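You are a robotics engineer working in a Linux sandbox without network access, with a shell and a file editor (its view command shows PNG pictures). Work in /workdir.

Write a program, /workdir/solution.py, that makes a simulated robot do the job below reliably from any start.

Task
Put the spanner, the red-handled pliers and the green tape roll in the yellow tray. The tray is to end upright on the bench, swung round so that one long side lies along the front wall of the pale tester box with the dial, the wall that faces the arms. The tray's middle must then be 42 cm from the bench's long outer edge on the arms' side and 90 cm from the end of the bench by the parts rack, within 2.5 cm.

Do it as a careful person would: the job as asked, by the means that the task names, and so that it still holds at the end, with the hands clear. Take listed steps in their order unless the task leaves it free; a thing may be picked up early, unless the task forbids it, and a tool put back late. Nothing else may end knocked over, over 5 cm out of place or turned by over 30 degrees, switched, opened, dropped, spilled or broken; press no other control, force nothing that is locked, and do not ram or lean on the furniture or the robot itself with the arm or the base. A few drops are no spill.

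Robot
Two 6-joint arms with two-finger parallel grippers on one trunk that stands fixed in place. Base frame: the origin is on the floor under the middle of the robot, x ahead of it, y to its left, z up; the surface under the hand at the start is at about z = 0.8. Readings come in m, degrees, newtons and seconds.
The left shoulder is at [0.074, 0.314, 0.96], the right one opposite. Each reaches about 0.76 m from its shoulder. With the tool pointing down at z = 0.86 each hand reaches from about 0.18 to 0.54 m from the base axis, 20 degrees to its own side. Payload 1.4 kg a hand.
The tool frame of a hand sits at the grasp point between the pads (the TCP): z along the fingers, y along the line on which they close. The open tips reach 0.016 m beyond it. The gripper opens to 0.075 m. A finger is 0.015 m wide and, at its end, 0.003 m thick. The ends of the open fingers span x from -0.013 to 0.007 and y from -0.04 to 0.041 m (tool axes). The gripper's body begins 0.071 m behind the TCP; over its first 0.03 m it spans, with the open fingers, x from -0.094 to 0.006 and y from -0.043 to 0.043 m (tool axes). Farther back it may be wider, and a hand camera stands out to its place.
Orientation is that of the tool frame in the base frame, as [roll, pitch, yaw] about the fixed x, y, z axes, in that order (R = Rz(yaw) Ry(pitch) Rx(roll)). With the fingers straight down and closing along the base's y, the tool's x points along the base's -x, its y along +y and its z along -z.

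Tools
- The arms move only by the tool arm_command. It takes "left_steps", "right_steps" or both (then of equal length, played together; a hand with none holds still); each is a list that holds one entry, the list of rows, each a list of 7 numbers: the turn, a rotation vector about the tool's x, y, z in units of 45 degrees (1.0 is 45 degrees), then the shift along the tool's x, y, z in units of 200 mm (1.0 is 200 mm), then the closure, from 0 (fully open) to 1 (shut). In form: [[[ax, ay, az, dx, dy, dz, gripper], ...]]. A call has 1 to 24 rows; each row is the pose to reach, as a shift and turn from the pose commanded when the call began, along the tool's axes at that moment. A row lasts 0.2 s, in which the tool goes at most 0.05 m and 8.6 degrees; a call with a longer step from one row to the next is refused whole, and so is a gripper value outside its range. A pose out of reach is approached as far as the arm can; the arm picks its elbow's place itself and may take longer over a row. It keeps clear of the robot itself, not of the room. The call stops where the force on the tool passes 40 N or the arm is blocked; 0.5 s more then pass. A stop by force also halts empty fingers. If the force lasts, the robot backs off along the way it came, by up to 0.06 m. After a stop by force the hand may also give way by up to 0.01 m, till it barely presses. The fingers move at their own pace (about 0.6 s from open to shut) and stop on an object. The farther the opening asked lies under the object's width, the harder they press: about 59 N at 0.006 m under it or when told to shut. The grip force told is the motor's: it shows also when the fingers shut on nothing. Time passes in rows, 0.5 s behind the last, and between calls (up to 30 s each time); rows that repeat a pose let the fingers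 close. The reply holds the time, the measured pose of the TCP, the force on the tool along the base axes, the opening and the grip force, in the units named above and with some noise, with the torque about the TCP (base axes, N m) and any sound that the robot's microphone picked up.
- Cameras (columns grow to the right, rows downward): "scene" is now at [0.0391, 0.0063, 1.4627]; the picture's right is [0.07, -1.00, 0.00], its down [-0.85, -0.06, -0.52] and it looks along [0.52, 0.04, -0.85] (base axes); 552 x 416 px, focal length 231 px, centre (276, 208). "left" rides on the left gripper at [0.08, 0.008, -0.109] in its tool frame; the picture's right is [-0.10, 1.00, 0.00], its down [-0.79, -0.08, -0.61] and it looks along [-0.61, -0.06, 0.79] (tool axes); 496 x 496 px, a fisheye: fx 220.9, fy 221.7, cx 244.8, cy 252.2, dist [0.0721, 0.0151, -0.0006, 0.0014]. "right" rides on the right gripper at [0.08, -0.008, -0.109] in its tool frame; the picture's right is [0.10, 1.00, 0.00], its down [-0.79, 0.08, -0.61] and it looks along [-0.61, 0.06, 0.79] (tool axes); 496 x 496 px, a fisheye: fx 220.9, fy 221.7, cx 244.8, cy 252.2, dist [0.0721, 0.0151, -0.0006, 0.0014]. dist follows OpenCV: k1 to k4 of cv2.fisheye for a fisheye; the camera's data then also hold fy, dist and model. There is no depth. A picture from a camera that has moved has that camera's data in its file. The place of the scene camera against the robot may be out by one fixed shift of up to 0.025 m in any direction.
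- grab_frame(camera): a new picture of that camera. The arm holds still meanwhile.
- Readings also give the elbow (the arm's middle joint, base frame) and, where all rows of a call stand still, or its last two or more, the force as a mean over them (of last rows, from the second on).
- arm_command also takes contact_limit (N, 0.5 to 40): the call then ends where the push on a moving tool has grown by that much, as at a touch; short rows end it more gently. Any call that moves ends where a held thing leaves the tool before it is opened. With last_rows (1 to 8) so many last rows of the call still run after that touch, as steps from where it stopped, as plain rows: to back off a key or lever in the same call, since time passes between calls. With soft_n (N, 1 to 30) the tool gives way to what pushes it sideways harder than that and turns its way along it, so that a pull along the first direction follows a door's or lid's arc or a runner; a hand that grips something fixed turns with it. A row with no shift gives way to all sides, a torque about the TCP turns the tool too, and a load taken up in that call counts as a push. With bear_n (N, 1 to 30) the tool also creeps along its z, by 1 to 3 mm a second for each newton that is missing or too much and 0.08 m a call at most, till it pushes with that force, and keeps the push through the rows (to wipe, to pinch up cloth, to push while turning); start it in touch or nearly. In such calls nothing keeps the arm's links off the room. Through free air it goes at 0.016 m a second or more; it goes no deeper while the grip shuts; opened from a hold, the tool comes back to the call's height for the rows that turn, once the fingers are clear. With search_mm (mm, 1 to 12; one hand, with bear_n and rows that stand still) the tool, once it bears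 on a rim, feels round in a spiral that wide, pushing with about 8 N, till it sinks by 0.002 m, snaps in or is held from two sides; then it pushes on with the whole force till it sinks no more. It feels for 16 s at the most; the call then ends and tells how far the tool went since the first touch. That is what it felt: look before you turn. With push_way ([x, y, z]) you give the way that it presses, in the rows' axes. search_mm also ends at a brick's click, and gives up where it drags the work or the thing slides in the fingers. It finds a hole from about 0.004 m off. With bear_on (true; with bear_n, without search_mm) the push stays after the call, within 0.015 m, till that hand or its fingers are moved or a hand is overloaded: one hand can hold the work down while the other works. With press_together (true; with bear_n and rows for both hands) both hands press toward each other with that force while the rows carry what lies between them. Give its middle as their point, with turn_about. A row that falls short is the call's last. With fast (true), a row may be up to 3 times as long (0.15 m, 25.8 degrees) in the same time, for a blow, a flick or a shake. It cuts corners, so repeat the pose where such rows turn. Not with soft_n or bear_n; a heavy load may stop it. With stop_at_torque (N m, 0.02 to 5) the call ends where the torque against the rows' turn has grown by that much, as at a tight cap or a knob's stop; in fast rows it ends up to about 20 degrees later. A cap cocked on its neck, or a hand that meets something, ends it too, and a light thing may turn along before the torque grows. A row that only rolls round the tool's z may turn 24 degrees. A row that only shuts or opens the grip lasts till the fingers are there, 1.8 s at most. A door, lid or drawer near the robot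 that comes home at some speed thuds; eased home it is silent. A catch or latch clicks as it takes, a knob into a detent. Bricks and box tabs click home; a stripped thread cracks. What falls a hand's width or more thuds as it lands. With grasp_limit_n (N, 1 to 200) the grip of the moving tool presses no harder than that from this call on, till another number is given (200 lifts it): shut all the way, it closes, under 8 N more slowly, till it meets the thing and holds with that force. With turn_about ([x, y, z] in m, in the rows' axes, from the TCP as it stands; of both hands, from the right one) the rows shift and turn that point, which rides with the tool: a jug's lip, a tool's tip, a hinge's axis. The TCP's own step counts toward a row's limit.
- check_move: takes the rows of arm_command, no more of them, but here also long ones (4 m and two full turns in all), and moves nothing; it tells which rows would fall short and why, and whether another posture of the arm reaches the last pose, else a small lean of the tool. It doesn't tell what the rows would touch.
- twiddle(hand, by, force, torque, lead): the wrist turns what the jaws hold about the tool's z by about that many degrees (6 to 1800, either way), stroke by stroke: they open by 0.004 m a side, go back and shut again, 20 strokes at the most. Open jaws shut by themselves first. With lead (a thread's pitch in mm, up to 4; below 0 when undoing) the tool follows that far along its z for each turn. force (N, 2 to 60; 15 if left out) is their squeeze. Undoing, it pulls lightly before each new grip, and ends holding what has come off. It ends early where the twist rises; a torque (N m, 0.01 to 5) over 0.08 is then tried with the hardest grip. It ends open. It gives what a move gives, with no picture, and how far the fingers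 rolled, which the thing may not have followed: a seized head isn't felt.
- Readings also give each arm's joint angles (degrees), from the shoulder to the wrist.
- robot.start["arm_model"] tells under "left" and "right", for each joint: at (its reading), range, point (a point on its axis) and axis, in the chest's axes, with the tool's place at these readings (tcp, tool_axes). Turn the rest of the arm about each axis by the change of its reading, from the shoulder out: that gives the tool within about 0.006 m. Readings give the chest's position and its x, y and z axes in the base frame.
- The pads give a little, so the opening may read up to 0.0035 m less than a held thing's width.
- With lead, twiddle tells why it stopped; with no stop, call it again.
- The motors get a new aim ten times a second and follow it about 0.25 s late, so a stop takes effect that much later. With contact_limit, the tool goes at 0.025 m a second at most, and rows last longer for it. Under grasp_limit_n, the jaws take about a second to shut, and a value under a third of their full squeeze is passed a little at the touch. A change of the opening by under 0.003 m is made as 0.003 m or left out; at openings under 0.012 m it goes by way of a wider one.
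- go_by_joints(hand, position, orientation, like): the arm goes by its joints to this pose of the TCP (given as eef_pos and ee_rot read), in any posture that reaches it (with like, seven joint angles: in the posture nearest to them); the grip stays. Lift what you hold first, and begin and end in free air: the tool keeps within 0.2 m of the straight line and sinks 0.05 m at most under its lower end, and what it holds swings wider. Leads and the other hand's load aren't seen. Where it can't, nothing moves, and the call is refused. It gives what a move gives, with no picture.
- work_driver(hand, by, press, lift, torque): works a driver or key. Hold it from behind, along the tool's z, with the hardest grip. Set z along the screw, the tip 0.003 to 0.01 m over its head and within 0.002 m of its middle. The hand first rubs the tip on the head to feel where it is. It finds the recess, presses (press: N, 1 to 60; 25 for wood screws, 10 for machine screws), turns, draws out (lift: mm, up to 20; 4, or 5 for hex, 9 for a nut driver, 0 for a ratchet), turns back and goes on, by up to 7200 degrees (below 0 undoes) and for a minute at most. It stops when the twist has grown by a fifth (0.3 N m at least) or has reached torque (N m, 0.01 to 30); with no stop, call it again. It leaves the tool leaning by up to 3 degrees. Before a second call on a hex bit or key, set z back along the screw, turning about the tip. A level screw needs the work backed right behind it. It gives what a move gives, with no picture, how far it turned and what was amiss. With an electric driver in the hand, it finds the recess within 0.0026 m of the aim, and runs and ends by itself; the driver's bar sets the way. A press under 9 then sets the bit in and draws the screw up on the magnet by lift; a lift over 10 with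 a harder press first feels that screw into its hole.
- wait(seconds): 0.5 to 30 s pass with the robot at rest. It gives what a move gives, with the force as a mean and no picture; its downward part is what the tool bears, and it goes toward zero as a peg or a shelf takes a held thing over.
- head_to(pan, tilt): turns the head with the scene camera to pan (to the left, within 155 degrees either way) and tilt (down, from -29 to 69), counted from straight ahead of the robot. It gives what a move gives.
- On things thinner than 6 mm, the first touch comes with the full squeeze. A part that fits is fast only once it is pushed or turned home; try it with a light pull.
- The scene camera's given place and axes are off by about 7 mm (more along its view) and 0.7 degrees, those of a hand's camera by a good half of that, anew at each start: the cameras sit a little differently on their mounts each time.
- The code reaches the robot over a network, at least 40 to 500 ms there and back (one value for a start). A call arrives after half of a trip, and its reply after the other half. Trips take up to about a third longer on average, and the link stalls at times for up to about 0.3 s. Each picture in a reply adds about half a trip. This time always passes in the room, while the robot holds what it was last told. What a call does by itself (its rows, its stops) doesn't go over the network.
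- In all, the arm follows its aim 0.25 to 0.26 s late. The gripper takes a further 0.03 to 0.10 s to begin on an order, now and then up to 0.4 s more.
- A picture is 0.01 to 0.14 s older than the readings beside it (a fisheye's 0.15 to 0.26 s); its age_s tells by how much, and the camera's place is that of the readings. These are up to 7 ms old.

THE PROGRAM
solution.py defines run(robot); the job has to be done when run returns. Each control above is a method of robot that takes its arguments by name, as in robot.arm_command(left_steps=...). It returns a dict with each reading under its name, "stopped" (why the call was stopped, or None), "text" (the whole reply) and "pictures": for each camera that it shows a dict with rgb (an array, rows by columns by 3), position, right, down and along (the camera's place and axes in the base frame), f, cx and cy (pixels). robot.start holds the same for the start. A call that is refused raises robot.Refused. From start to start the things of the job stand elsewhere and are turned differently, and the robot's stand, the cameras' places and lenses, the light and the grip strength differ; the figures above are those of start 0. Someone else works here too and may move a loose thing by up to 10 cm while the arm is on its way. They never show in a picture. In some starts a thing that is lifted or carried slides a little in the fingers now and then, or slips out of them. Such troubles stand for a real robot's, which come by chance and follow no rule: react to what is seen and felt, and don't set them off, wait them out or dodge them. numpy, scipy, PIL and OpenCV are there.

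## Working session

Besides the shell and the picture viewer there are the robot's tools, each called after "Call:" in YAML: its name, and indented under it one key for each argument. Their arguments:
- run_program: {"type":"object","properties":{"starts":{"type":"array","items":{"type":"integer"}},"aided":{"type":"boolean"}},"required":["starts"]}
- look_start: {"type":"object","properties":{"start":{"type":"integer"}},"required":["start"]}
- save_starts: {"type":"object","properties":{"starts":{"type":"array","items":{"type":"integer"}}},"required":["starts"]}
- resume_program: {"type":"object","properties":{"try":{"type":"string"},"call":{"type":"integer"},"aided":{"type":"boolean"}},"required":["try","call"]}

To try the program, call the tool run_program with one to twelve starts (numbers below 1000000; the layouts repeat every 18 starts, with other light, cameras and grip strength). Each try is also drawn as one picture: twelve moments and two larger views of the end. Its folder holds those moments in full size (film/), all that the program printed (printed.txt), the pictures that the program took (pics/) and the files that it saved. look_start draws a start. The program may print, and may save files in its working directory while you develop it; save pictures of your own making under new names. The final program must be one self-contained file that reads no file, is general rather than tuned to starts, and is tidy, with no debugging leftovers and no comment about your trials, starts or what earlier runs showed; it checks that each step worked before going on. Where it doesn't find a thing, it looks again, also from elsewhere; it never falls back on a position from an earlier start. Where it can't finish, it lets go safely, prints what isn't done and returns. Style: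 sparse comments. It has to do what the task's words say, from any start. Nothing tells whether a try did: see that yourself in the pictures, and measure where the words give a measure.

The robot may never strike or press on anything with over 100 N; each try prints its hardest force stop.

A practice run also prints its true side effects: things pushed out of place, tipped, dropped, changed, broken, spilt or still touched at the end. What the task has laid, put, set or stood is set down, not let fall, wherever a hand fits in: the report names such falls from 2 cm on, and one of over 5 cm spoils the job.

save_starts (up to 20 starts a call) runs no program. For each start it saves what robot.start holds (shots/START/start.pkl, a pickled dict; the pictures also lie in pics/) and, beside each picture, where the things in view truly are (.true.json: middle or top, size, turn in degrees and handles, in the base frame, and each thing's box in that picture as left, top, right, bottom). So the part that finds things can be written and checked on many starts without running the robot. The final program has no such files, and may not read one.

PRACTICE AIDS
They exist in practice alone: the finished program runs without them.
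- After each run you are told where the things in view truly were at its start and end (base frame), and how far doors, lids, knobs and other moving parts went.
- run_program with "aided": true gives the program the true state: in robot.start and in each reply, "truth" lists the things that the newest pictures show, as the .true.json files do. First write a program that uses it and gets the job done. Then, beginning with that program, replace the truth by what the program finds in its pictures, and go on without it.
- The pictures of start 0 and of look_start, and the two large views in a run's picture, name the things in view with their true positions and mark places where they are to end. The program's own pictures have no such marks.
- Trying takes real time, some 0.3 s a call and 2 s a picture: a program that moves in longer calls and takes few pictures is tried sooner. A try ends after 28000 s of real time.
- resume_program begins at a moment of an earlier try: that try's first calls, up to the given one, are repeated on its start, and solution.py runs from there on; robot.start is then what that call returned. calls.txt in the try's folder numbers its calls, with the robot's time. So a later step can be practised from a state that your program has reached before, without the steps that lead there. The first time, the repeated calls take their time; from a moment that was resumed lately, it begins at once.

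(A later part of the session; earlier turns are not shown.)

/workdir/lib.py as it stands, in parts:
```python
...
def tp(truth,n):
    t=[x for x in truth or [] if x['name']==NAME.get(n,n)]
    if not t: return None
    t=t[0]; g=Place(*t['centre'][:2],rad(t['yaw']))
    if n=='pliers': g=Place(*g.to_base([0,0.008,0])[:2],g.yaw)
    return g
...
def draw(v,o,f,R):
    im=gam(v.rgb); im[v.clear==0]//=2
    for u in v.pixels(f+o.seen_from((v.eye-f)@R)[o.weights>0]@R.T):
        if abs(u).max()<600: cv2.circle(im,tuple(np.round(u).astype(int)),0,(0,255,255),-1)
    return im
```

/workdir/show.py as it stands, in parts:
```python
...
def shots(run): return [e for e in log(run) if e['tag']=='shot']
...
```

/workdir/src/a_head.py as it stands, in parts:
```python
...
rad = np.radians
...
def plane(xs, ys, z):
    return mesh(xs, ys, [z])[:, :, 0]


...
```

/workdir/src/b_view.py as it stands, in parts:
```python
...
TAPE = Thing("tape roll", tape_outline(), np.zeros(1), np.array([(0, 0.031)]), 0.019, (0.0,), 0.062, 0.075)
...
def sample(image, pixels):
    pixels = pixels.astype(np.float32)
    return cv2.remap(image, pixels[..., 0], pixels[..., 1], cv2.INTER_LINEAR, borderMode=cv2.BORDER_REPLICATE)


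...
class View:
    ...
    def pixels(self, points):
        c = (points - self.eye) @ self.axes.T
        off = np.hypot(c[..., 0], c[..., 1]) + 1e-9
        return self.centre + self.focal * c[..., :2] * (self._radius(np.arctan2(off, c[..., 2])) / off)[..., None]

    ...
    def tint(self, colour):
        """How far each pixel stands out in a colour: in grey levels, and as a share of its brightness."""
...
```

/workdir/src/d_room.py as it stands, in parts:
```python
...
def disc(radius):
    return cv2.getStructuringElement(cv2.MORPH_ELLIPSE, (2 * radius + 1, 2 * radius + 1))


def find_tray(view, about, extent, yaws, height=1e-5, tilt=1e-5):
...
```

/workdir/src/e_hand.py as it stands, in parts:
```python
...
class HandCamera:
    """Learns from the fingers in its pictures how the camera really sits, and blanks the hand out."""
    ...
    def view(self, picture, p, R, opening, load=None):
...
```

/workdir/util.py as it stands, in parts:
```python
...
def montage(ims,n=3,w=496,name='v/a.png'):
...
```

```bash
cd /workdir && cat src/g_job.py; cat src/dev.py; cat build.py; cat show.py; cat lib.py util.py
```

```text
# ---------------------------------------------------------------- the job

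HEAD = {"pan": 12, "tilt": 52}
PARKED = {"left": folded("left", 70), "right": folded("right", 50)}


class Job:
    def __init__(self, robot):
        self.robot, self.arms = robot, Arms(robot)
        self.cameras = {hand: HandCamera() for hand in SIDE}
        self.bench = self.room = None
        self.held = None  # (thing, where it lay, grasp)
        self.packed = {}  # discs that each loaded thing covers, in the tray's frame
        self.tray_placed = False

    # ---- looking

    def picture(self, camera):
        reply = self.robot.grab_frame(camera=camera)
        note("shot", cam=camera, pic=reply["pictures"][camera], now=self.arms.now, truth=reply.get("truth"))  #D
        return reply["pictures"][camera]

    def hand_view(self, hand):
        self.arms.now = self.robot.wait(seconds=0.5)
        return self.cameras[hand].view(self.picture(hand), *self.arms.pose(hand), self.arms.width(hand))

    def survey(self):
        self.park()
        self.room = Room(self.bench.view(self.picture("scene")))
        self.room.tray.yaw = self.bench.goal.yaw + wrap(self.room.tray.yaw - self.bench.goal.yaw, np.pi)

    def track_tray(self):
        """Bring the tray's place up to date while an arm hides part of it; returns how far it has gone."""
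        old = self.room.tray
        view = self.bench.corrected(self.picture("scene"))
        foot, R = find_tray(view, old, (0.2, 0.2), old.yaw + rad(np.arange(-40, 41, 4)))
        self.room.tray = Place(*foot[:2], old.yaw + wrap(heading(R) - old.yaw, np.pi))
        return self.room.tray.gap(old) + 0.15 * abs(self.room.tray.yaw - old.yaw)

    def look_into_tray(self, hand):
        out = unit((self.room.tray.foot - shoulder(hand)) * [1, 1, 0])
        self.travel(hand, self.room.tray.foot - 0.04 * out + 0.2 * UP, grip_axes(np.arctan2(out[1], out[0])))
        return self.hand_view(hand)

    def calibrate(self):
        """Level the scene camera by the bench, and shift it till it sees the tray where a hand camera does."""
        self.arms.now = self.robot.head_to(**HEAD)
        self.bench = Bench(self.picture("scene"))
        self.survey()
        for _ in range(4):
            tray = self.room.tray
            view, p = self.look_into_tray("left"), self.arms.pose("left")[0]
            self.park()
            if self.track_tray() < 0.008:
                foot, R = find_tray(view, tray, (0.06, 0.06), tray.yaw + rad(np.arange(-8, 9, 2)), 0.012, 0.05)
                seen = p + Rotation.from_rotvec(np.cross(R[:, 2], UP)).apply(foot - p)
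                note("align", shift=seen - tray.foot, raw=foot - tray.foot)  #D
                return self.bench.move((seen - tray.foot)[:2])
        raise Trouble("the tray does not stay still")

    def sight(self, hand, thing, expected):
        """The thing's place as the hand camera sees it."""
        view, p = self.hand_view(hand), self.arms.pose(hand)[0]
        if thing is SPANNER:
            view = view.without(ndimage.binary_dilation(view.tint("red")[1] > 0.3, disc(3)))
        for extent, yaws, least in ((0.025, expected.yaw + rad(np.arange(-12, 13, 2)), 0.72), (0.14, thing.yaws, 0.6)):
            guess, score = view.search(thing.outline, expected, (extent, extent), yaws)
            foot, R, support = view.fit(thing.outline, guess, 0.005, 0.008, 0.03)
            note("sight", name=thing.name, foot=foot, R=R, score=score, support=support, extent=extent, eye=view.eye)  #D
            if score > 0.4 and support > least:
                return Place(*foot[:2], expected.yaw if thing is TAPE else heading(R), foot[2])
        raise Trouble(f"the {thing.name} is not where it seemed to be")

    # ---- moving

    def fold_up(self):
        """Draw both arms in from their starting poses, the right one by way of the open middle of the bench."""
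        goals = {}
        for hand, side in SIDE.items():
            p, R = self.arms.pose(hand)
            up = lean_to_reach(hand, p + 0.08 * UP, R)
            outward = -30 if hand == "right" else np.degrees(up[0])
            goals[hand] = [up, np.r_[rad(outward * side), up[1:]], folded(hand, outward), PARKED[hand]]
        self.check(self.arms.swing(goals))

    @staticmethod
    def check(stopped):
        if stopped:
            raise Trouble(f"a move was stopped: {stopped}")

    def go(self, hand, q, but=None):
        load = load_of(*self.held) if self.held else None
        route = plan_route(self.room, hand, self.arms.joints(hand), q, hand_spheres(self.arms.width(hand), load), but)
        self.check(self.arms.swing({hand: route}))

    def travel(self, hand, p, R, but=None):
        self.go(hand, lean_to_reach(hand, p, R), but)

    def straight(self, hand, p, R, **options):
        return self.arms.line(hand, *forward(hand, lean_to_reach(hand, p, R)), **options)

    def rise(self, hand, z):
        x, y, _ = self.arms.pose(hand)[0]
        for _ in range(3):
            p, R = self.arms.pose(hand)
            if p[2] > z - 0.012:
                break
            if self.straight(hand, np.array([x, y, z]), R, step=0.02):
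                return self.arms.now["stopped"]
        return None

    def lower(self, pose, touch):
        """Creep down to the pose, or with touch till the hand bears on something; returns how far over the pose it is."""
        hand = pose.hand
        for _ in range(12):
            p, R = self.arms.pose(hand)
            over = p[2] - pose.p[2]
            if over < (-0.03 if touch else 0.02):
                break
            count = int(np.clip((over - (0 if touch else 0.008)) / CREEP, 4, 14))
            if over > 0.012:
                aim, axes = forward(hand, lean_to_reach(hand, pose.p + max(over - count * CREEP, 0) * UP, pose.R))
                stopped = self.arms.creep(hand, count, (aim - p) * [1, 1, 0], axes)
            else:
                stopped = self.arms.creep(hand, count, np.zeros(3), R)
            if stopped or p[2] - self.arms.pose(hand)[0][2] < 0.003:
                return self.arms.pose(hand)[0][2] - pose.p[2]
        if not touch:
            self.check(self.straight(hand, pose.p, pose.R, step=0.008))
        return self.arms.pose(hand)[0][2] - pose.p[2]

    def park(self):
        for hand, q in PARKED.items():
            if abs(self.arms.joints(hand) - q).max() > rad(12):
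                self.rise(hand, BENCH_Z + 0.13)
                self.go(hand, q)

    # ---- loading

    def packing(self):
        return np.vstack([np.zeros((0, 3)), *self.packed.values()])

    def holds(self, hand, thing):
        return 0.5 * thing.width < self.arms.width(hand) < thing.width + 0.012

    def pick(self, thing):
        place = self.room.places[thing]
        grasp = plan_grasp(self.room, thing, place, SIDE, self.packing())
        hand = grasp.hand
        note("grasp", name=thing.name, grasp=vars(grasp))  #D
        self.arms.grip(hand, thing.opening)
        self.travel(hand, grasp.p + 0.11 * UP, grasp.R, thing)
        for _ in range(8):
            seen = self.sight(hand, thing, place)
            if seen.gap(place) > 0.03 or abs(wrap(seen.yaw - place.yaw)) > rad(15):
                self.check(self.rise(hand, BENCH_Z + 0.12))
                self.track_tray()
                place, grasp = seen, plan_grasp(self.room, thing, seen, [hand], self.packing())
                note("grasp", name=thing.name, grasp=vars(grasp))  #D
                self.travel(hand, grasp.p + 0.11 * UP, grasp.R, thing)
                continue
            place, grasp = seen, grasp.carried(place, seen)
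            p, R = self.arms.pose(hand)
            if p[2] - grasp.p[2] < 0.05 and np.hypot(*(grasp.p - p)[:2]) < 0.005:
                break
            if self.lower(Pose(hand, grasp.p + (thing.height + 0.014) * UP, grasp.R), touch=False) > 0.02:
                raise Trouble(f"something is in the way of the {thing.name}")
        if self.lower(grasp, touch=True) > 0.012:
            raise Trouble(f"the fingers did not get down beside the {thing.name}")
        self.arms.grip(hand, 0)
        if not self.holds(hand, thing):
            raise Trouble(f"the fingers missed the {thing.name}")
        p, R = self.arms.pose(hand)
        self.held = thing, Place(place.x, place.y, place.yaw), Pose(hand, np.array([*p[:2], grasp.p[2] - place.z + BENCH_Z]), R)
        self.check(self.rise(hand, BENCH_Z + 0.14))

    def put(self):
        thing, place, grasp = self.held
        hand = grasp.hand
        for _ in range(4):
            release = plan_release(self.room, thing, place, grasp, self.packing())
            note("release", name=thing.name, grasp=vars(release))  #D
            self.travel(hand, release.p + 0.13 * UP, release.R, thing)
            self.check(self.straight(hand, release.p + 0.12 * UP, release.R))
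            if not self.holds(hand, thing):
                raise Trouble(f"the {thing.name} has slipped out")
            if self.track_tray() < 0.008 and self.lower(release, touch=True) < 0.03:
                load, (p, R) = load_of(*self.held), self.arms.pose(hand)
                self.let_go()
                return np.c_[self.room.tray.to_own(p + load[:, :3] @ R.T)[:, :2], load[:, 3]]
            self.check(self.rise(hand, BENCH_Z + 0.14))
        raise Trouble(f"the {thing.name} would not go down into the tray")

    def let_go(self):
        hand = self.held[2].hand
        self.arms.grip(hand, self.arms.width(hand) + 0.016)
        self.held = None
        self.rise(hand, BENCH_Z + 0.14)

    def recover(self):
        """Lay back what a hand still holds, and get the hands open and off the bench."""
        if self.held and self.holds(self.held[2].hand, self.held[0]):
            thing, _, grasp = self.held
            self.rise(grasp.hand, BENCH_Z + 0.14)
            with suppress(Trouble):
                self.travel(grasp.hand, grasp.p + 0.11 * UP, grasp.R, thing)
            self.lower(grasp, touch=True)
            self.let_go()
        self.held = None
        for hand in SIDE:
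            if self.arms.closure[hand] == 1:
                self.arms.grip(hand, self.arms.width(hand) + 0.03)
            self.rise(hand, BENCH_Z + 0.14)

    def load(self, thing):
        self.pick(thing)
        hand = self.held[2].hand
        discs = self.put()
        self.hand_view(hand)
        self.look_into_tray(hand)
        self.packed[thing] = discs

    # ---- the tray

    def tray_error(self, target):
        return self.room.tray.gap(target) + 0.15 * abs(wrap(self.room.tray.yaw - target.yaw))

    def slide_tray(self):
        hand = "right"
        self.arms.grip(hand, 0.06)
        for _ in range(4):
            way = plan_slide(self.room.tray, self.bench.goal)
            grip = plan_wall_grip(self.room, way)
            note("wallgrip", grasp=vars(grip))  #D
            self.travel(hand, grip.p + 0.08 * UP, grip.R)
            self.check(self.straight(hand, grip.p + 0.065 * UP, grip.R))
            if self.track_tray() < 0.008:
                break
        else:
            raise Trouble("the tray does not stay still")
        if self.lower(grip, touch=False) > 0.015 or not 0.001 < self.arms.grip(hand, 0) < 0.009:
            raise Trouble("the fingers missed the tray's wall")
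        self.track_tray()
        for target in way:
            for _ in range(8):
                tray = self.room.tray
                if self.tray_error(target) < (0.005 if target is way[-1] else 0.012):
                    break
                share = min(1, 0.07 / self.tray_error(target), 0.7 if target is way[-1] and tray.gap(target) > 0.02 else 1)
                step = Place(*(np.array([tray.x, tray.y, tray.yaw]) * (1 - share) + share * np.array([target.x, target.y, target.yaw])))
                aim = Pose(hand, *self.arms.pose(hand)).carried(tray, step)
                self.check(self.arms.line(hand, aim.p, aim.R, step=0.008))
                self.track_tray()
                note("slide", step=vars(step), tray=vars(self.room.tray))  #D
                if self.tray_error(step) > 0.03:
                    raise Trouble("the tray does not follow the hand")
        self.recover()

    # ---- all of it

    def work(self):
        self.fold_up()
        self.calibrate()
        tries = Counter()
        while True:
            self.survey()
            self.tray_placed = self.tray_error(self.bench.goal) < 0.012
            todo = [thing for thing in THINGS if thing not in self.packed and tries[thing] < 2]
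            if not todo and (self.tray_placed or tries["tray"] == 2):
                return
            tries[todo[0] if todo else "tray"] += 1
            try:
                self.load(todo[0]) if todo else self.slide_tray()
            except Trouble as trouble:
                print(f"Trying again: {trouble}.")
                self.recover()


def run(robot):
    job = Job(robot)
    try:
        job.work()
    except (Trouble, robot.Refused) as trouble:
        print(f"Giving up: {trouble}.")
        job.recover()
    finally:  #D
        dump()  #D
    for thing in THINGS:
        if thing not in job.packed:
            print(f"Not done: the {thing.name} is not in the tray.")
    if not job.tray_placed:
        print("Not done: the tray is not in its place.")
import pickle, time
LOG = []
def note(tag, **k):
    if 'now' in k:
        k['now'] = {a: b for a, b in k['now'].items() if a not in ('pictures', 'arm_model')}
    k = {a: dict(vars(b)) if type(b).__name__ == 'Place' else b for a, b in k.items()}
    LOG.append(dict(tag=tag, **k))
def dump():
    pickle.dump(LOG, open('log.pkl', 'wb'))
import sys,re
final=len(sys.argv)>1
parts=['a_head']+([] if final else ['dev'])+['b_view','c_arm','d_room','e_hand','f_plan','g_job']
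s=''.join(open(f'/workdir/src/{p}.py').read() for p in parts)
if final: s=''.join(l for l in s.splitlines(True) if not l.rstrip().endswith('#D'))
open('/workdir/solution.py','w').write(s); compile(s,'s','exec'); print(len(s.splitlines()),'lines')
from lib import *
import sys
def ypr(R):
    M=R@turn(1,-np.pi); y=np.arctan2(-M[0,1],M[1,1]); N=turn(2,-y)@M
    return '(%d %d %d)'%tuple(np.degrees([y,np.arctan2(-N[0,2],N[0,0]),np.arcsin(N[2,1])]).round())
def f3(a): return '['+' '.join('%.3f'%x for x in a)+']'
def show(run,lo=0,hi=9999,moves=True):
    prev=None;T=None;k=-1
    for i,e in enumerate(log(run)):
        t=e['tag']; o=None
        if t=='move':
            n=e['now']
            h=max(SIDE,key=lambda h:(np.abs(np.array(n[h+'_eef_pos'])-prev[h+'_eef_pos']).sum()+abs(n[h+'_width']-prev[h+'_width'])) if prev else 0); prev=n
            x=[l for l in n['text'].split('\n') if any(w in l for w in('reach','sound','hear','left the','slip'))]
            if moves or n['stopped'] or x: o='%.0fs %s n%d %s %s w%.4f F%s %s %s %s'%(n['time_s'],h[0],e['n'],f3(n[h+'_eef_pos']),ypr(Rotation.from_euler('xyz',n[h+'_ee_rot'],degrees=True).as_matrix()),n[h+'_width'],np.round(n[h+'_force']).astype(int).tolist(),'B' if 'bear_n' in e['options'] else '',(n['stopped'] or '')[:60],' '.join(x)[:120])
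        elif t=='shot':
            T=e['truth']; k+=1
            if moves: o='shot#%d %s'%(k,e['cam'])
        elif t=='tray':
            g=tp(T,'parts tray')
            if moves or e['support']<0.5: o='tray %s %.0f s%.2f q%.2f'%(f3(e['foot']),np.degrees(heading(e['R'])),e['score'],e['support'])+(' true %s %.0f'%(f3(g.foot[:2]),np.degrees(g.yaw)) if g else '')
        elif t=='scene':
            if e['score']>0.33: o='scene %s %s %.0f s%.2f'%(e['name'],f3(list(e['place'].values())[:2]),np.degrees(e['place']['yaw']),e['score'])
        elif t=='sight':
            g=tp(T,e['name']); o='sight#%d %s %s %.0f s%.2f q%.2f e%.2f'%(k,e['name'],f3(e['foot']),np.degrees(heading(e['R'])),e['score'],e['support'],e['extent'])+(' true %s %.0f'%(f3(g.foot[:2]),np.degrees(g.yaw)) if g else '')
        elif 'grasp' in e:
            g=e['grasp']; o='%s %s %s %s c%.1f'%(t.upper(),g['hand'],f3(g['p']),ypr(g['R']),g['cost'])
        else: o=t+' '+' '.join('%s=%s'%(a,f3(b.values()) if isinstance(b,dict) else f3(b) if isinstance(b,np.ndarray) else b) for a,b in e.items() if a!='tag')
        if o and lo<=i<hi: print(i,o)
def shots(run): return [e for e in log(run) if e['tag']=='shot']
if __name__=='__main__':
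    a=sys.argv; show(a[1],int(a[2]) if len(a)>2 else 0,int(a[3]) if len(a)>3 else 9999,len(a)<5)
from util import *
import time
for f in ('a_head','dev','b_view','c_arm','d_room','e_hand','f_plan','g_job'): exec(open(f'/workdir/src/{f}.py').read())
np.set_printoptions(precision=4,suppress=True,linewidth=200)
NAME={'spanner':'spanner','pliers':'pliers','tape roll':'insulating tape'}
def tp(truth,n):
    t=[x for x in truth or [] if x['name']==NAME.get(n,n)]
    if not t: return None
    t=t[0]; g=Place(*t['centre'][:2],rad(t['yaw']))
    if n=='pliers': g=Place(*g.to_base([0,0.008,0])[:2],g.yaw)
    return g
def pic(run,n,cam='scene'):
    d=json.load(open(f'/workdir/runs/{run}/pics/{n:03d}_{cam}.json')); d['rgb']=cv2.imread(f'/workdir/runs/{run}/pics/{n:03d}_{cam}.png')[...,::-1].copy(); return d
def draw(v,o,f,R):
    im=gam(v.rgb); im[v.clear==0]//=2
    for u in v.pixels(f+o.seen_from((v.eye-f)@R)[o.weights>0]@R.T):
        if abs(u).max()<600: cv2.circle(im,tuple(np.round(u).astype(int)),0,(0,255,255),-1)
    return im
import pickle, json, cv2, numpy as np
def load(s): return pickle.load(open(f'/workdir/shots/{s}/start.pkl','rb'))
def truth(s,cam='scene'): return json.load(open(f'/workdir/shots/{s}/pics/000_{cam}.true.json'))['things']
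def save(name,rgb,k=1):
    if k!=1: rgb=cv2.resize(rgb,None,fx=k,fy=k,interpolation=cv2.INTER_CUBIC)
    cv2.imwrite(name,rgb[...,::-1] if rgb.ndim==3 else rgb)
def project(p,P):
    P=np.asarray(P,float); d=P-np.asarray(p['position'])
    x,y,z=d@np.asarray(p['right']),d@np.asarray(p['down']),d@np.asarray(p['along'])
    if p.get('model')=='fisheye':
        r=np.hypot(x,y); th=np.arctan2(r,z); k=p['dist']
        td=th*(1+k[0]*th**2+k[1]*th**4+k[2]*th**6+k[3]*th**8)
        s=td/np.maximum(r,1e-9)
        return np.stack([p['cx']+p['f']*x*s,p['cy']+p['fy']*y*s],-1)
    z=np.maximum(z,1e-6)
    return np.stack([p['cx']+p['f']*x/z,p['cy']+p['f']*y/z],-1)
def top(p,x0,x1,y0,y1,z,res):
    xs=np.arange(x1,x0,-res); ys=np.arange(y1,y0,-res)
    X,Y=np.meshgrid(xs,ys,indexing='ij')
    uv=project(p,np.stack([X,Y,np.full_like(X,z)],-1)).astype(np.float32)
    return cv2.remap(p['rgb'],uv[...,0]-0.5,uv[...,1]-0.5,cv2.INTER_CUBIC)
def grid(im,x0,x1,y0,y1,res,step=0.1):
    im=im.copy()
    for x in np.arange(np.ceil(x0/step)*step,x1,step):
        r=int(round((x1-x)/res)); cv2.line(im,(0,r),(im.shape[1],r),(0,255,255),1); cv2.putText(im,f'{x:.2f}',(2,r-2),0,0.45,(255,255,0),1)
    for y in np.arange(np.ceil(y0/step)*step,y1,step):
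        c=int(round((y1-y)/res)); cv2.line(im,(c,0),(c,im.shape[0]),(0,255,255),1); cv2.putText(im,f'{y:.2f}',(c+2,12),0,0.45,(255,255,0),1)
    return im
import glob
LAY=[0,1,2,6,8,9,10,12,13,14,15,16,17]
def log5(s):
    return pickle.load(open(f'/workdir/runs/{"004" if s==16 else "005"}_start{s}/log.pkl','rb'))
def off(s):
    t=[x for x in truth(s) if x['name']=='parts tray'][0]; return np.array([t['centre'][0]-0.52,t['centre'][1]-0.02])
def gam(im,g=0.6): return (255*(im/255.)**g).astype('uint8')
def log(run): return pickle.load(open(f'/workdir/runs/{run}/log.pkl','rb'))
def montage(ims,n=3,w=496,name='v/a.png'):
    out=[]
    for i in ims:
        i=cv2.resize(i,(w,int(w*i.shape[0]/i.shape[1])),interpolation=cv2.INTER_AREA if w<i.shape[1] else cv2.INTER_CUBIC); out.append(i)
    while len(out)%n: out.append(out[0]*0)
    rows=[]
    for k in range(0,len(out),n):
        h=max(i.shape[0] for i in out[k:k+n]); rows.append(np.hstack([np.pad(i,((0,h-i.shape[0]),(0,0),(0,0))) for i in out[k:k+n]]))
    save(name,np.vstack(rows))
```

View /workdir/start0/pics/000_scene.png

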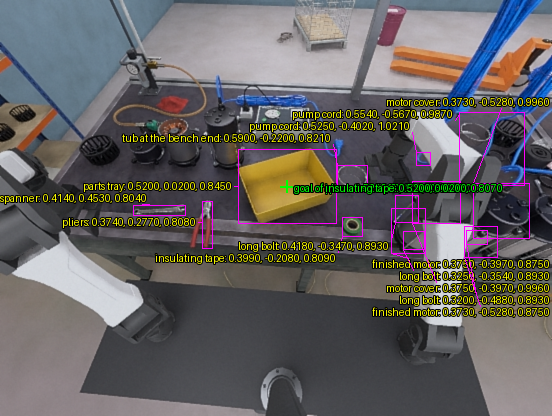

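```bash
cd /workdir && nproc && ls runs && python3 -c "
from show import *
S=shots('011_start2')
print([(i,s['cam']) for i,s in enumerate(S)])
montage([gam(np.asarray(S[i]['pic']['rgb']),0.8) for i in (8,9,10,14,15,16,24,25,26)],3,496)
"
```

```text
2
002_start1
003_start0
004_start16
005_start0
005_start1
005_start10
005_start12
005_start13
005_start14
005_start15
005_start17
005_start2
005_start6
005_start8
005_start9
006_start0
007_start0
007_start1
008_start2
009_start2
010_start2
011_start2
[(0, 'scene'), (1, 'scene'), (2, 'left'), (3, 'scene'), (4, 'scene'), (5, 'left'), (6, 'left'), (7, 'scene'), (8, 'left'), (9, 'left'), (10, 'scene'), (11, 'left'), (12, 'left'), (13, 'scene'), (14, 'left'), (15, 'left'), (16, 'scene'), (17, 'right'), (18, 'right'), (19, 'scene'), (20, 'right'), (21, 'right'), (22, 'right'), (23, 'scene'), (24, 'right'), (25, 'right'), (26, 'scene'), (27, 'scene'), (28, 'scene'), (29, 'scene'), (30, 'scene'), (31, 'scene'), (32, 'scene'), (33, 'scene'), (34, 'scene'), (35, 'scene'), (36, 'scene'), (37, 'scene')]
```

View /workdir/v/a.png

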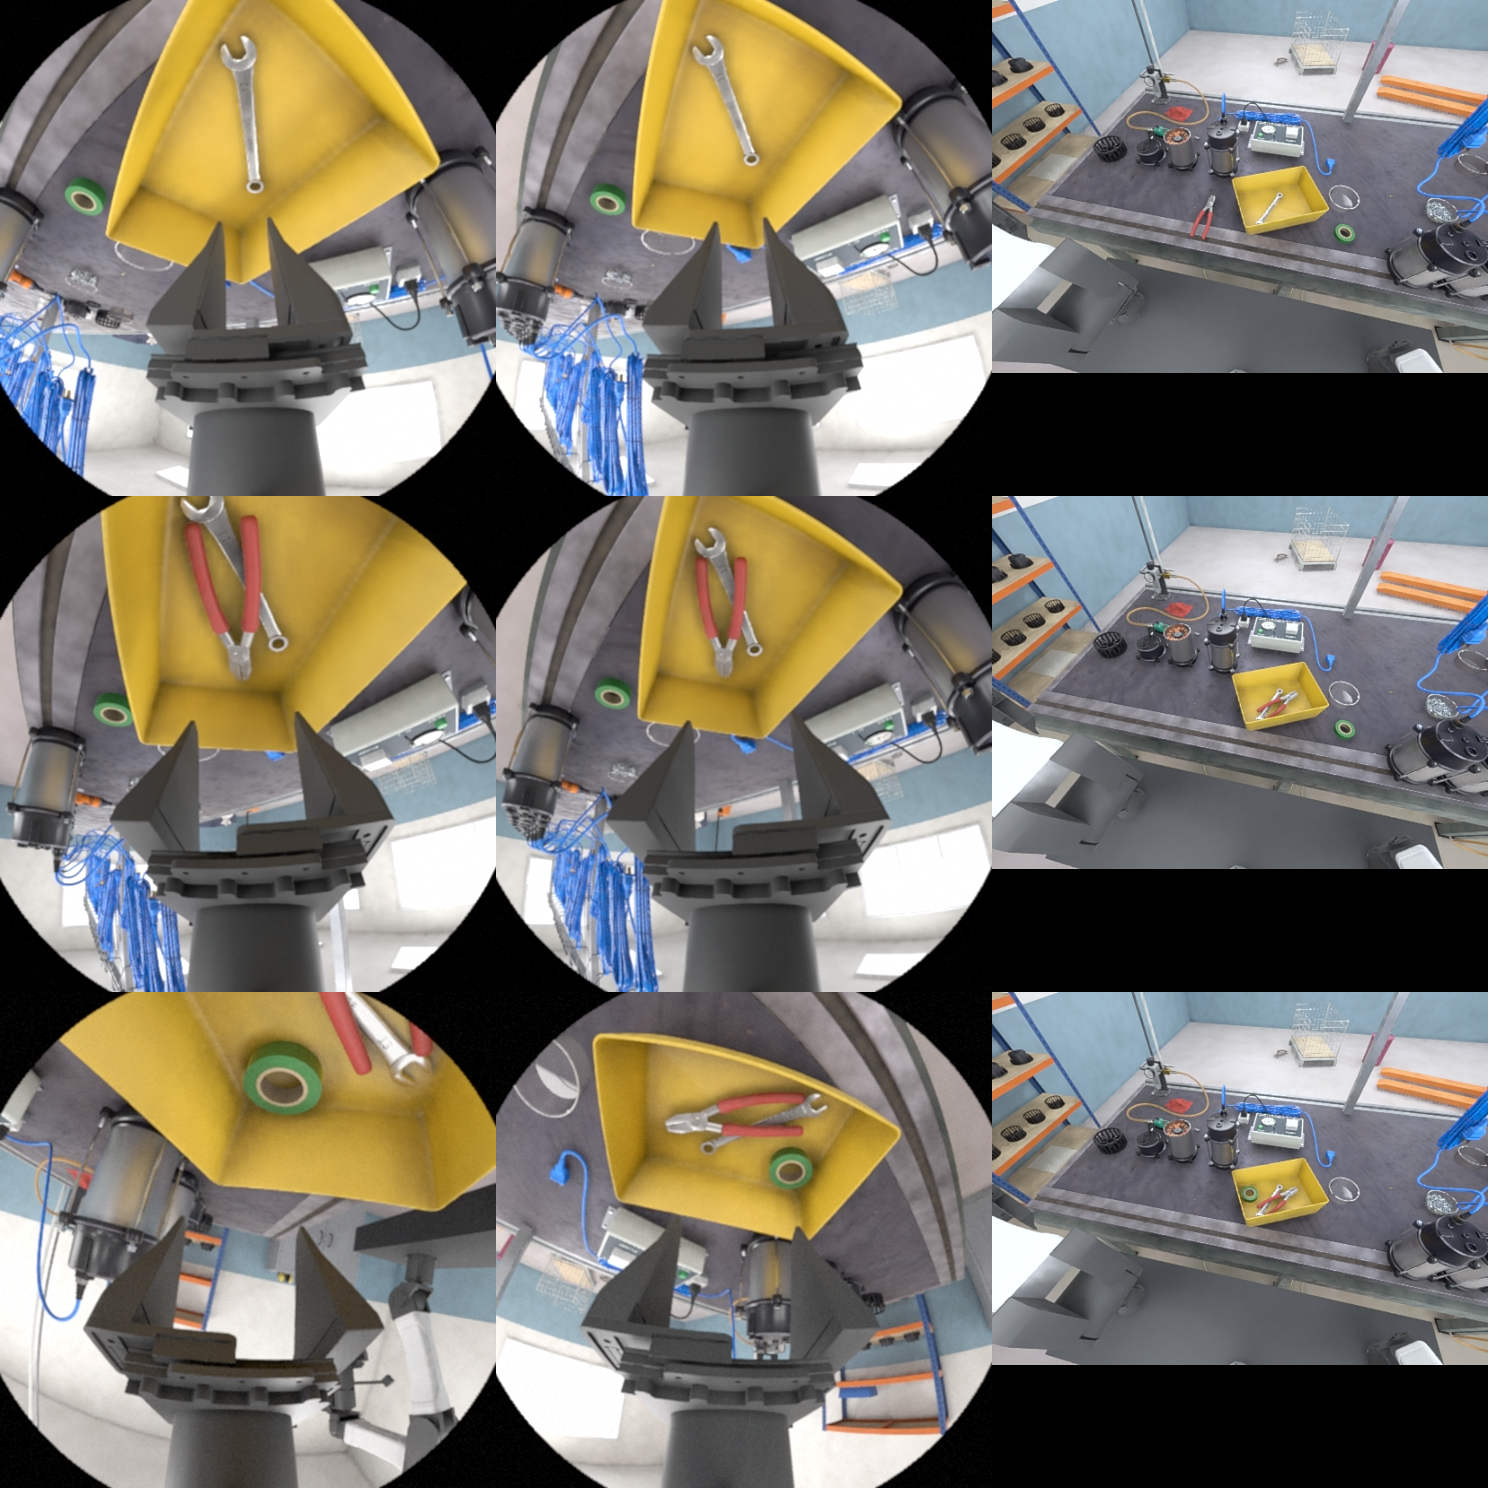

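```bash
cd /workdir && cat > t20.py <<'E'
from show import *
S=shots('011_start2')
ims=[]
for i in (2,9,15,25):
    e=S[i]; n=e['now']; h=e['cam']
    v=HandCamera().view(e['pic'],np.array(n[h+'_eef_pos']),Rotation.from_euler('xyz',n[h+'_ee_rot'],degrees=True).as_matrix(),n[h+'_width'])
    t=tp(e['truth'],'parts tray')
    foot,R=find_tray(v,t,(0.06,0.06),t.yaw+rad(np.arange(-8,9,2)),0.012,0.05)
    cells=plane(np.arange(-0.125,0.126,0.002),np.arange(-0.088,0.089,0.002),0.012)
    at=v.pixels(foot+cells@R.T)
    seen=sample(v.clear,at)>0.99
    y,r,g=(sample(v.tint(c)[1],at) for c in ('yellow','red','green'))
    red=seen&(r>0.3); green=seen&(g>0.3); steel=seen&(y<0.3)&~ndimage.binary_dilation(red|green,disc(2))
    print(i,seen.mean(),[round(m.sum()*0.04,1) for m in (steel,red,green)])
    ims+= [sample(v.rgb,at).astype('uint8'),(np.dstack([red|steel,green|steel,steel])*255).astype('uint8')]
montage(ims,8,180)
E
python3 t20.py
```

```text
2 0.9900124843945068 [np.float64(0.0), np.float64(0.0), np.float64(0.0)]
9 0.994649545211343 [np.float64(24.2), np.float64(0.0), np.float64(0.0)]
15 0.9921526663099697 [np.float64(33.2), np.float64(26.5), np.float64(0.0)]
25 1.0 [np.float64(31.3), np.float64(27.8), np.float64(18.3)]
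```

View /workdir/v/a.png

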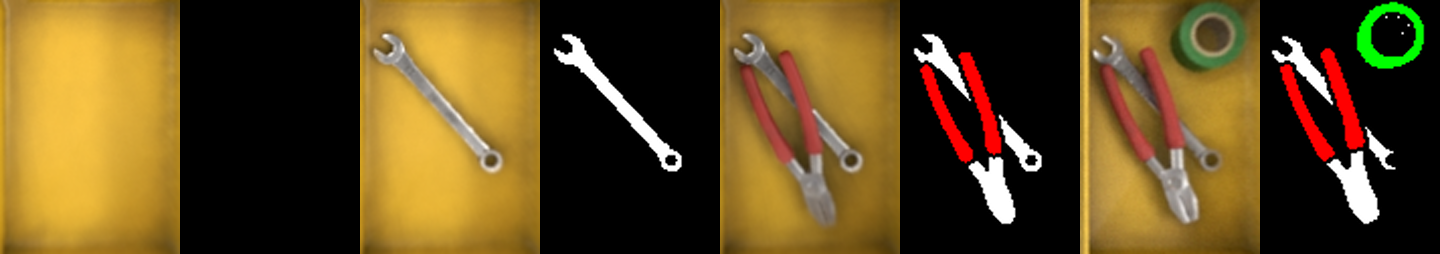

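```bash
cd /workdir && python3 show.py 011_start2 0 9999 q | grep -E "sight|GRASP|RELEASE|WALL|align" && cat > t21.py <<'E'
from show import *
L=log('011_start2'); ims=[]
for i,e in enumerate(L):
    if e['tag']=='shot': s=e
    if e['tag']=='sight' and e['name']=='tape roll':
        n=s['now']; h=s['cam']
        v=HandCamera().view(s['pic'],np.array(n[h+'_eef_pos']),Rotation.from_euler('xyz',n[h+'_ee_rot'],degrees=True).as_matrix(),n[h+'_width']); v.eye=e['eye']
        ims.append(draw(v,TAPE.outline,e['foot'],e['R']))
montage(ims[-4:],4,400)
E
python3 t21.py
```

```text
18 align shift=[-0.011 -0.004 -0.003] raw=[-0.023 -0.002 -0.004]
24 GRASP left [0.430 0.363 0.817] (-36 8 0) c0.7
28 sight#5 spanner [0.427 0.345 0.799] 142 s0.81 q0.89 e0.03 true [0.430 0.353] 143
33 sight#6 spanner [0.430 0.348 0.799] 142 s0.78 q0.81 e0.03 true [0.430 0.353] 143
39 RELEASE left [0.452 -0.002 0.821] (-25 8 -3) c0.7
62 GRASP left [0.375 0.216 0.817] (0 16 0) c0.7
66 sight#11 pliers [0.375 0.211 0.796] -3 s0.95 q0.99 e0.03 true [0.380 0.209] -2
71 sight#12 pliers [0.380 0.211 0.800] -3 s0.95 q0.92 e0.03 true [0.380 0.209] -2
78 RELEASE left [0.463 -0.034 0.821] (-45 16 0) c1.1
100 GRASP right [0.413 -0.258 0.816] (-75 0 0) c0.7
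104 sight#17 tape roll [0.403 -0.268 0.804] -0 s0.98 q1.00 e0.03 true [0.407 -0.270] 43
109 sight#18 tape roll [0.384 -0.260 0.801] -8 s0.10 q0.00 e0.03 true [0.379 -0.209] 40
110 sight#18 tape roll [0.381 -0.208 0.805] -1 s0.94 q1.00 e0.14 true [0.379 -0.209] 40
114 GRASP right [0.374 -0.210 0.820] (15 40 0) c1.4
117 sight#20 tape roll [0.374 -0.205 0.794] 10 s0.91 q1.00 e0.03 true [0.379 -0.209] 40
122 sight#21 tape roll [0.379 -0.208 0.793] 6 s0.89 q0.63 e0.03 true [0.379 -0.209] 40
123 sight#21 tape roll [0.379 -0.208 0.793] -1 s0.89 q0.63 e0.14 true [0.379 -0.209] 40
126 sight#22 tape roll [0.380 -0.208 0.793] 2 s0.88 q0.63 e0.03 true [0.379 -0.209] 40
127 sight#22 tape roll [0.379 -0.208 0.793] -0 s0.88 q0.63 e0.14 true [0.379 -0.209] 40
133 RELEASE right [0.466 0.049 0.819] (90 46 -5) c1.0
156 WALLGRIP right [0.514 -0.151 0.866] (25 35 9) c0.0
```

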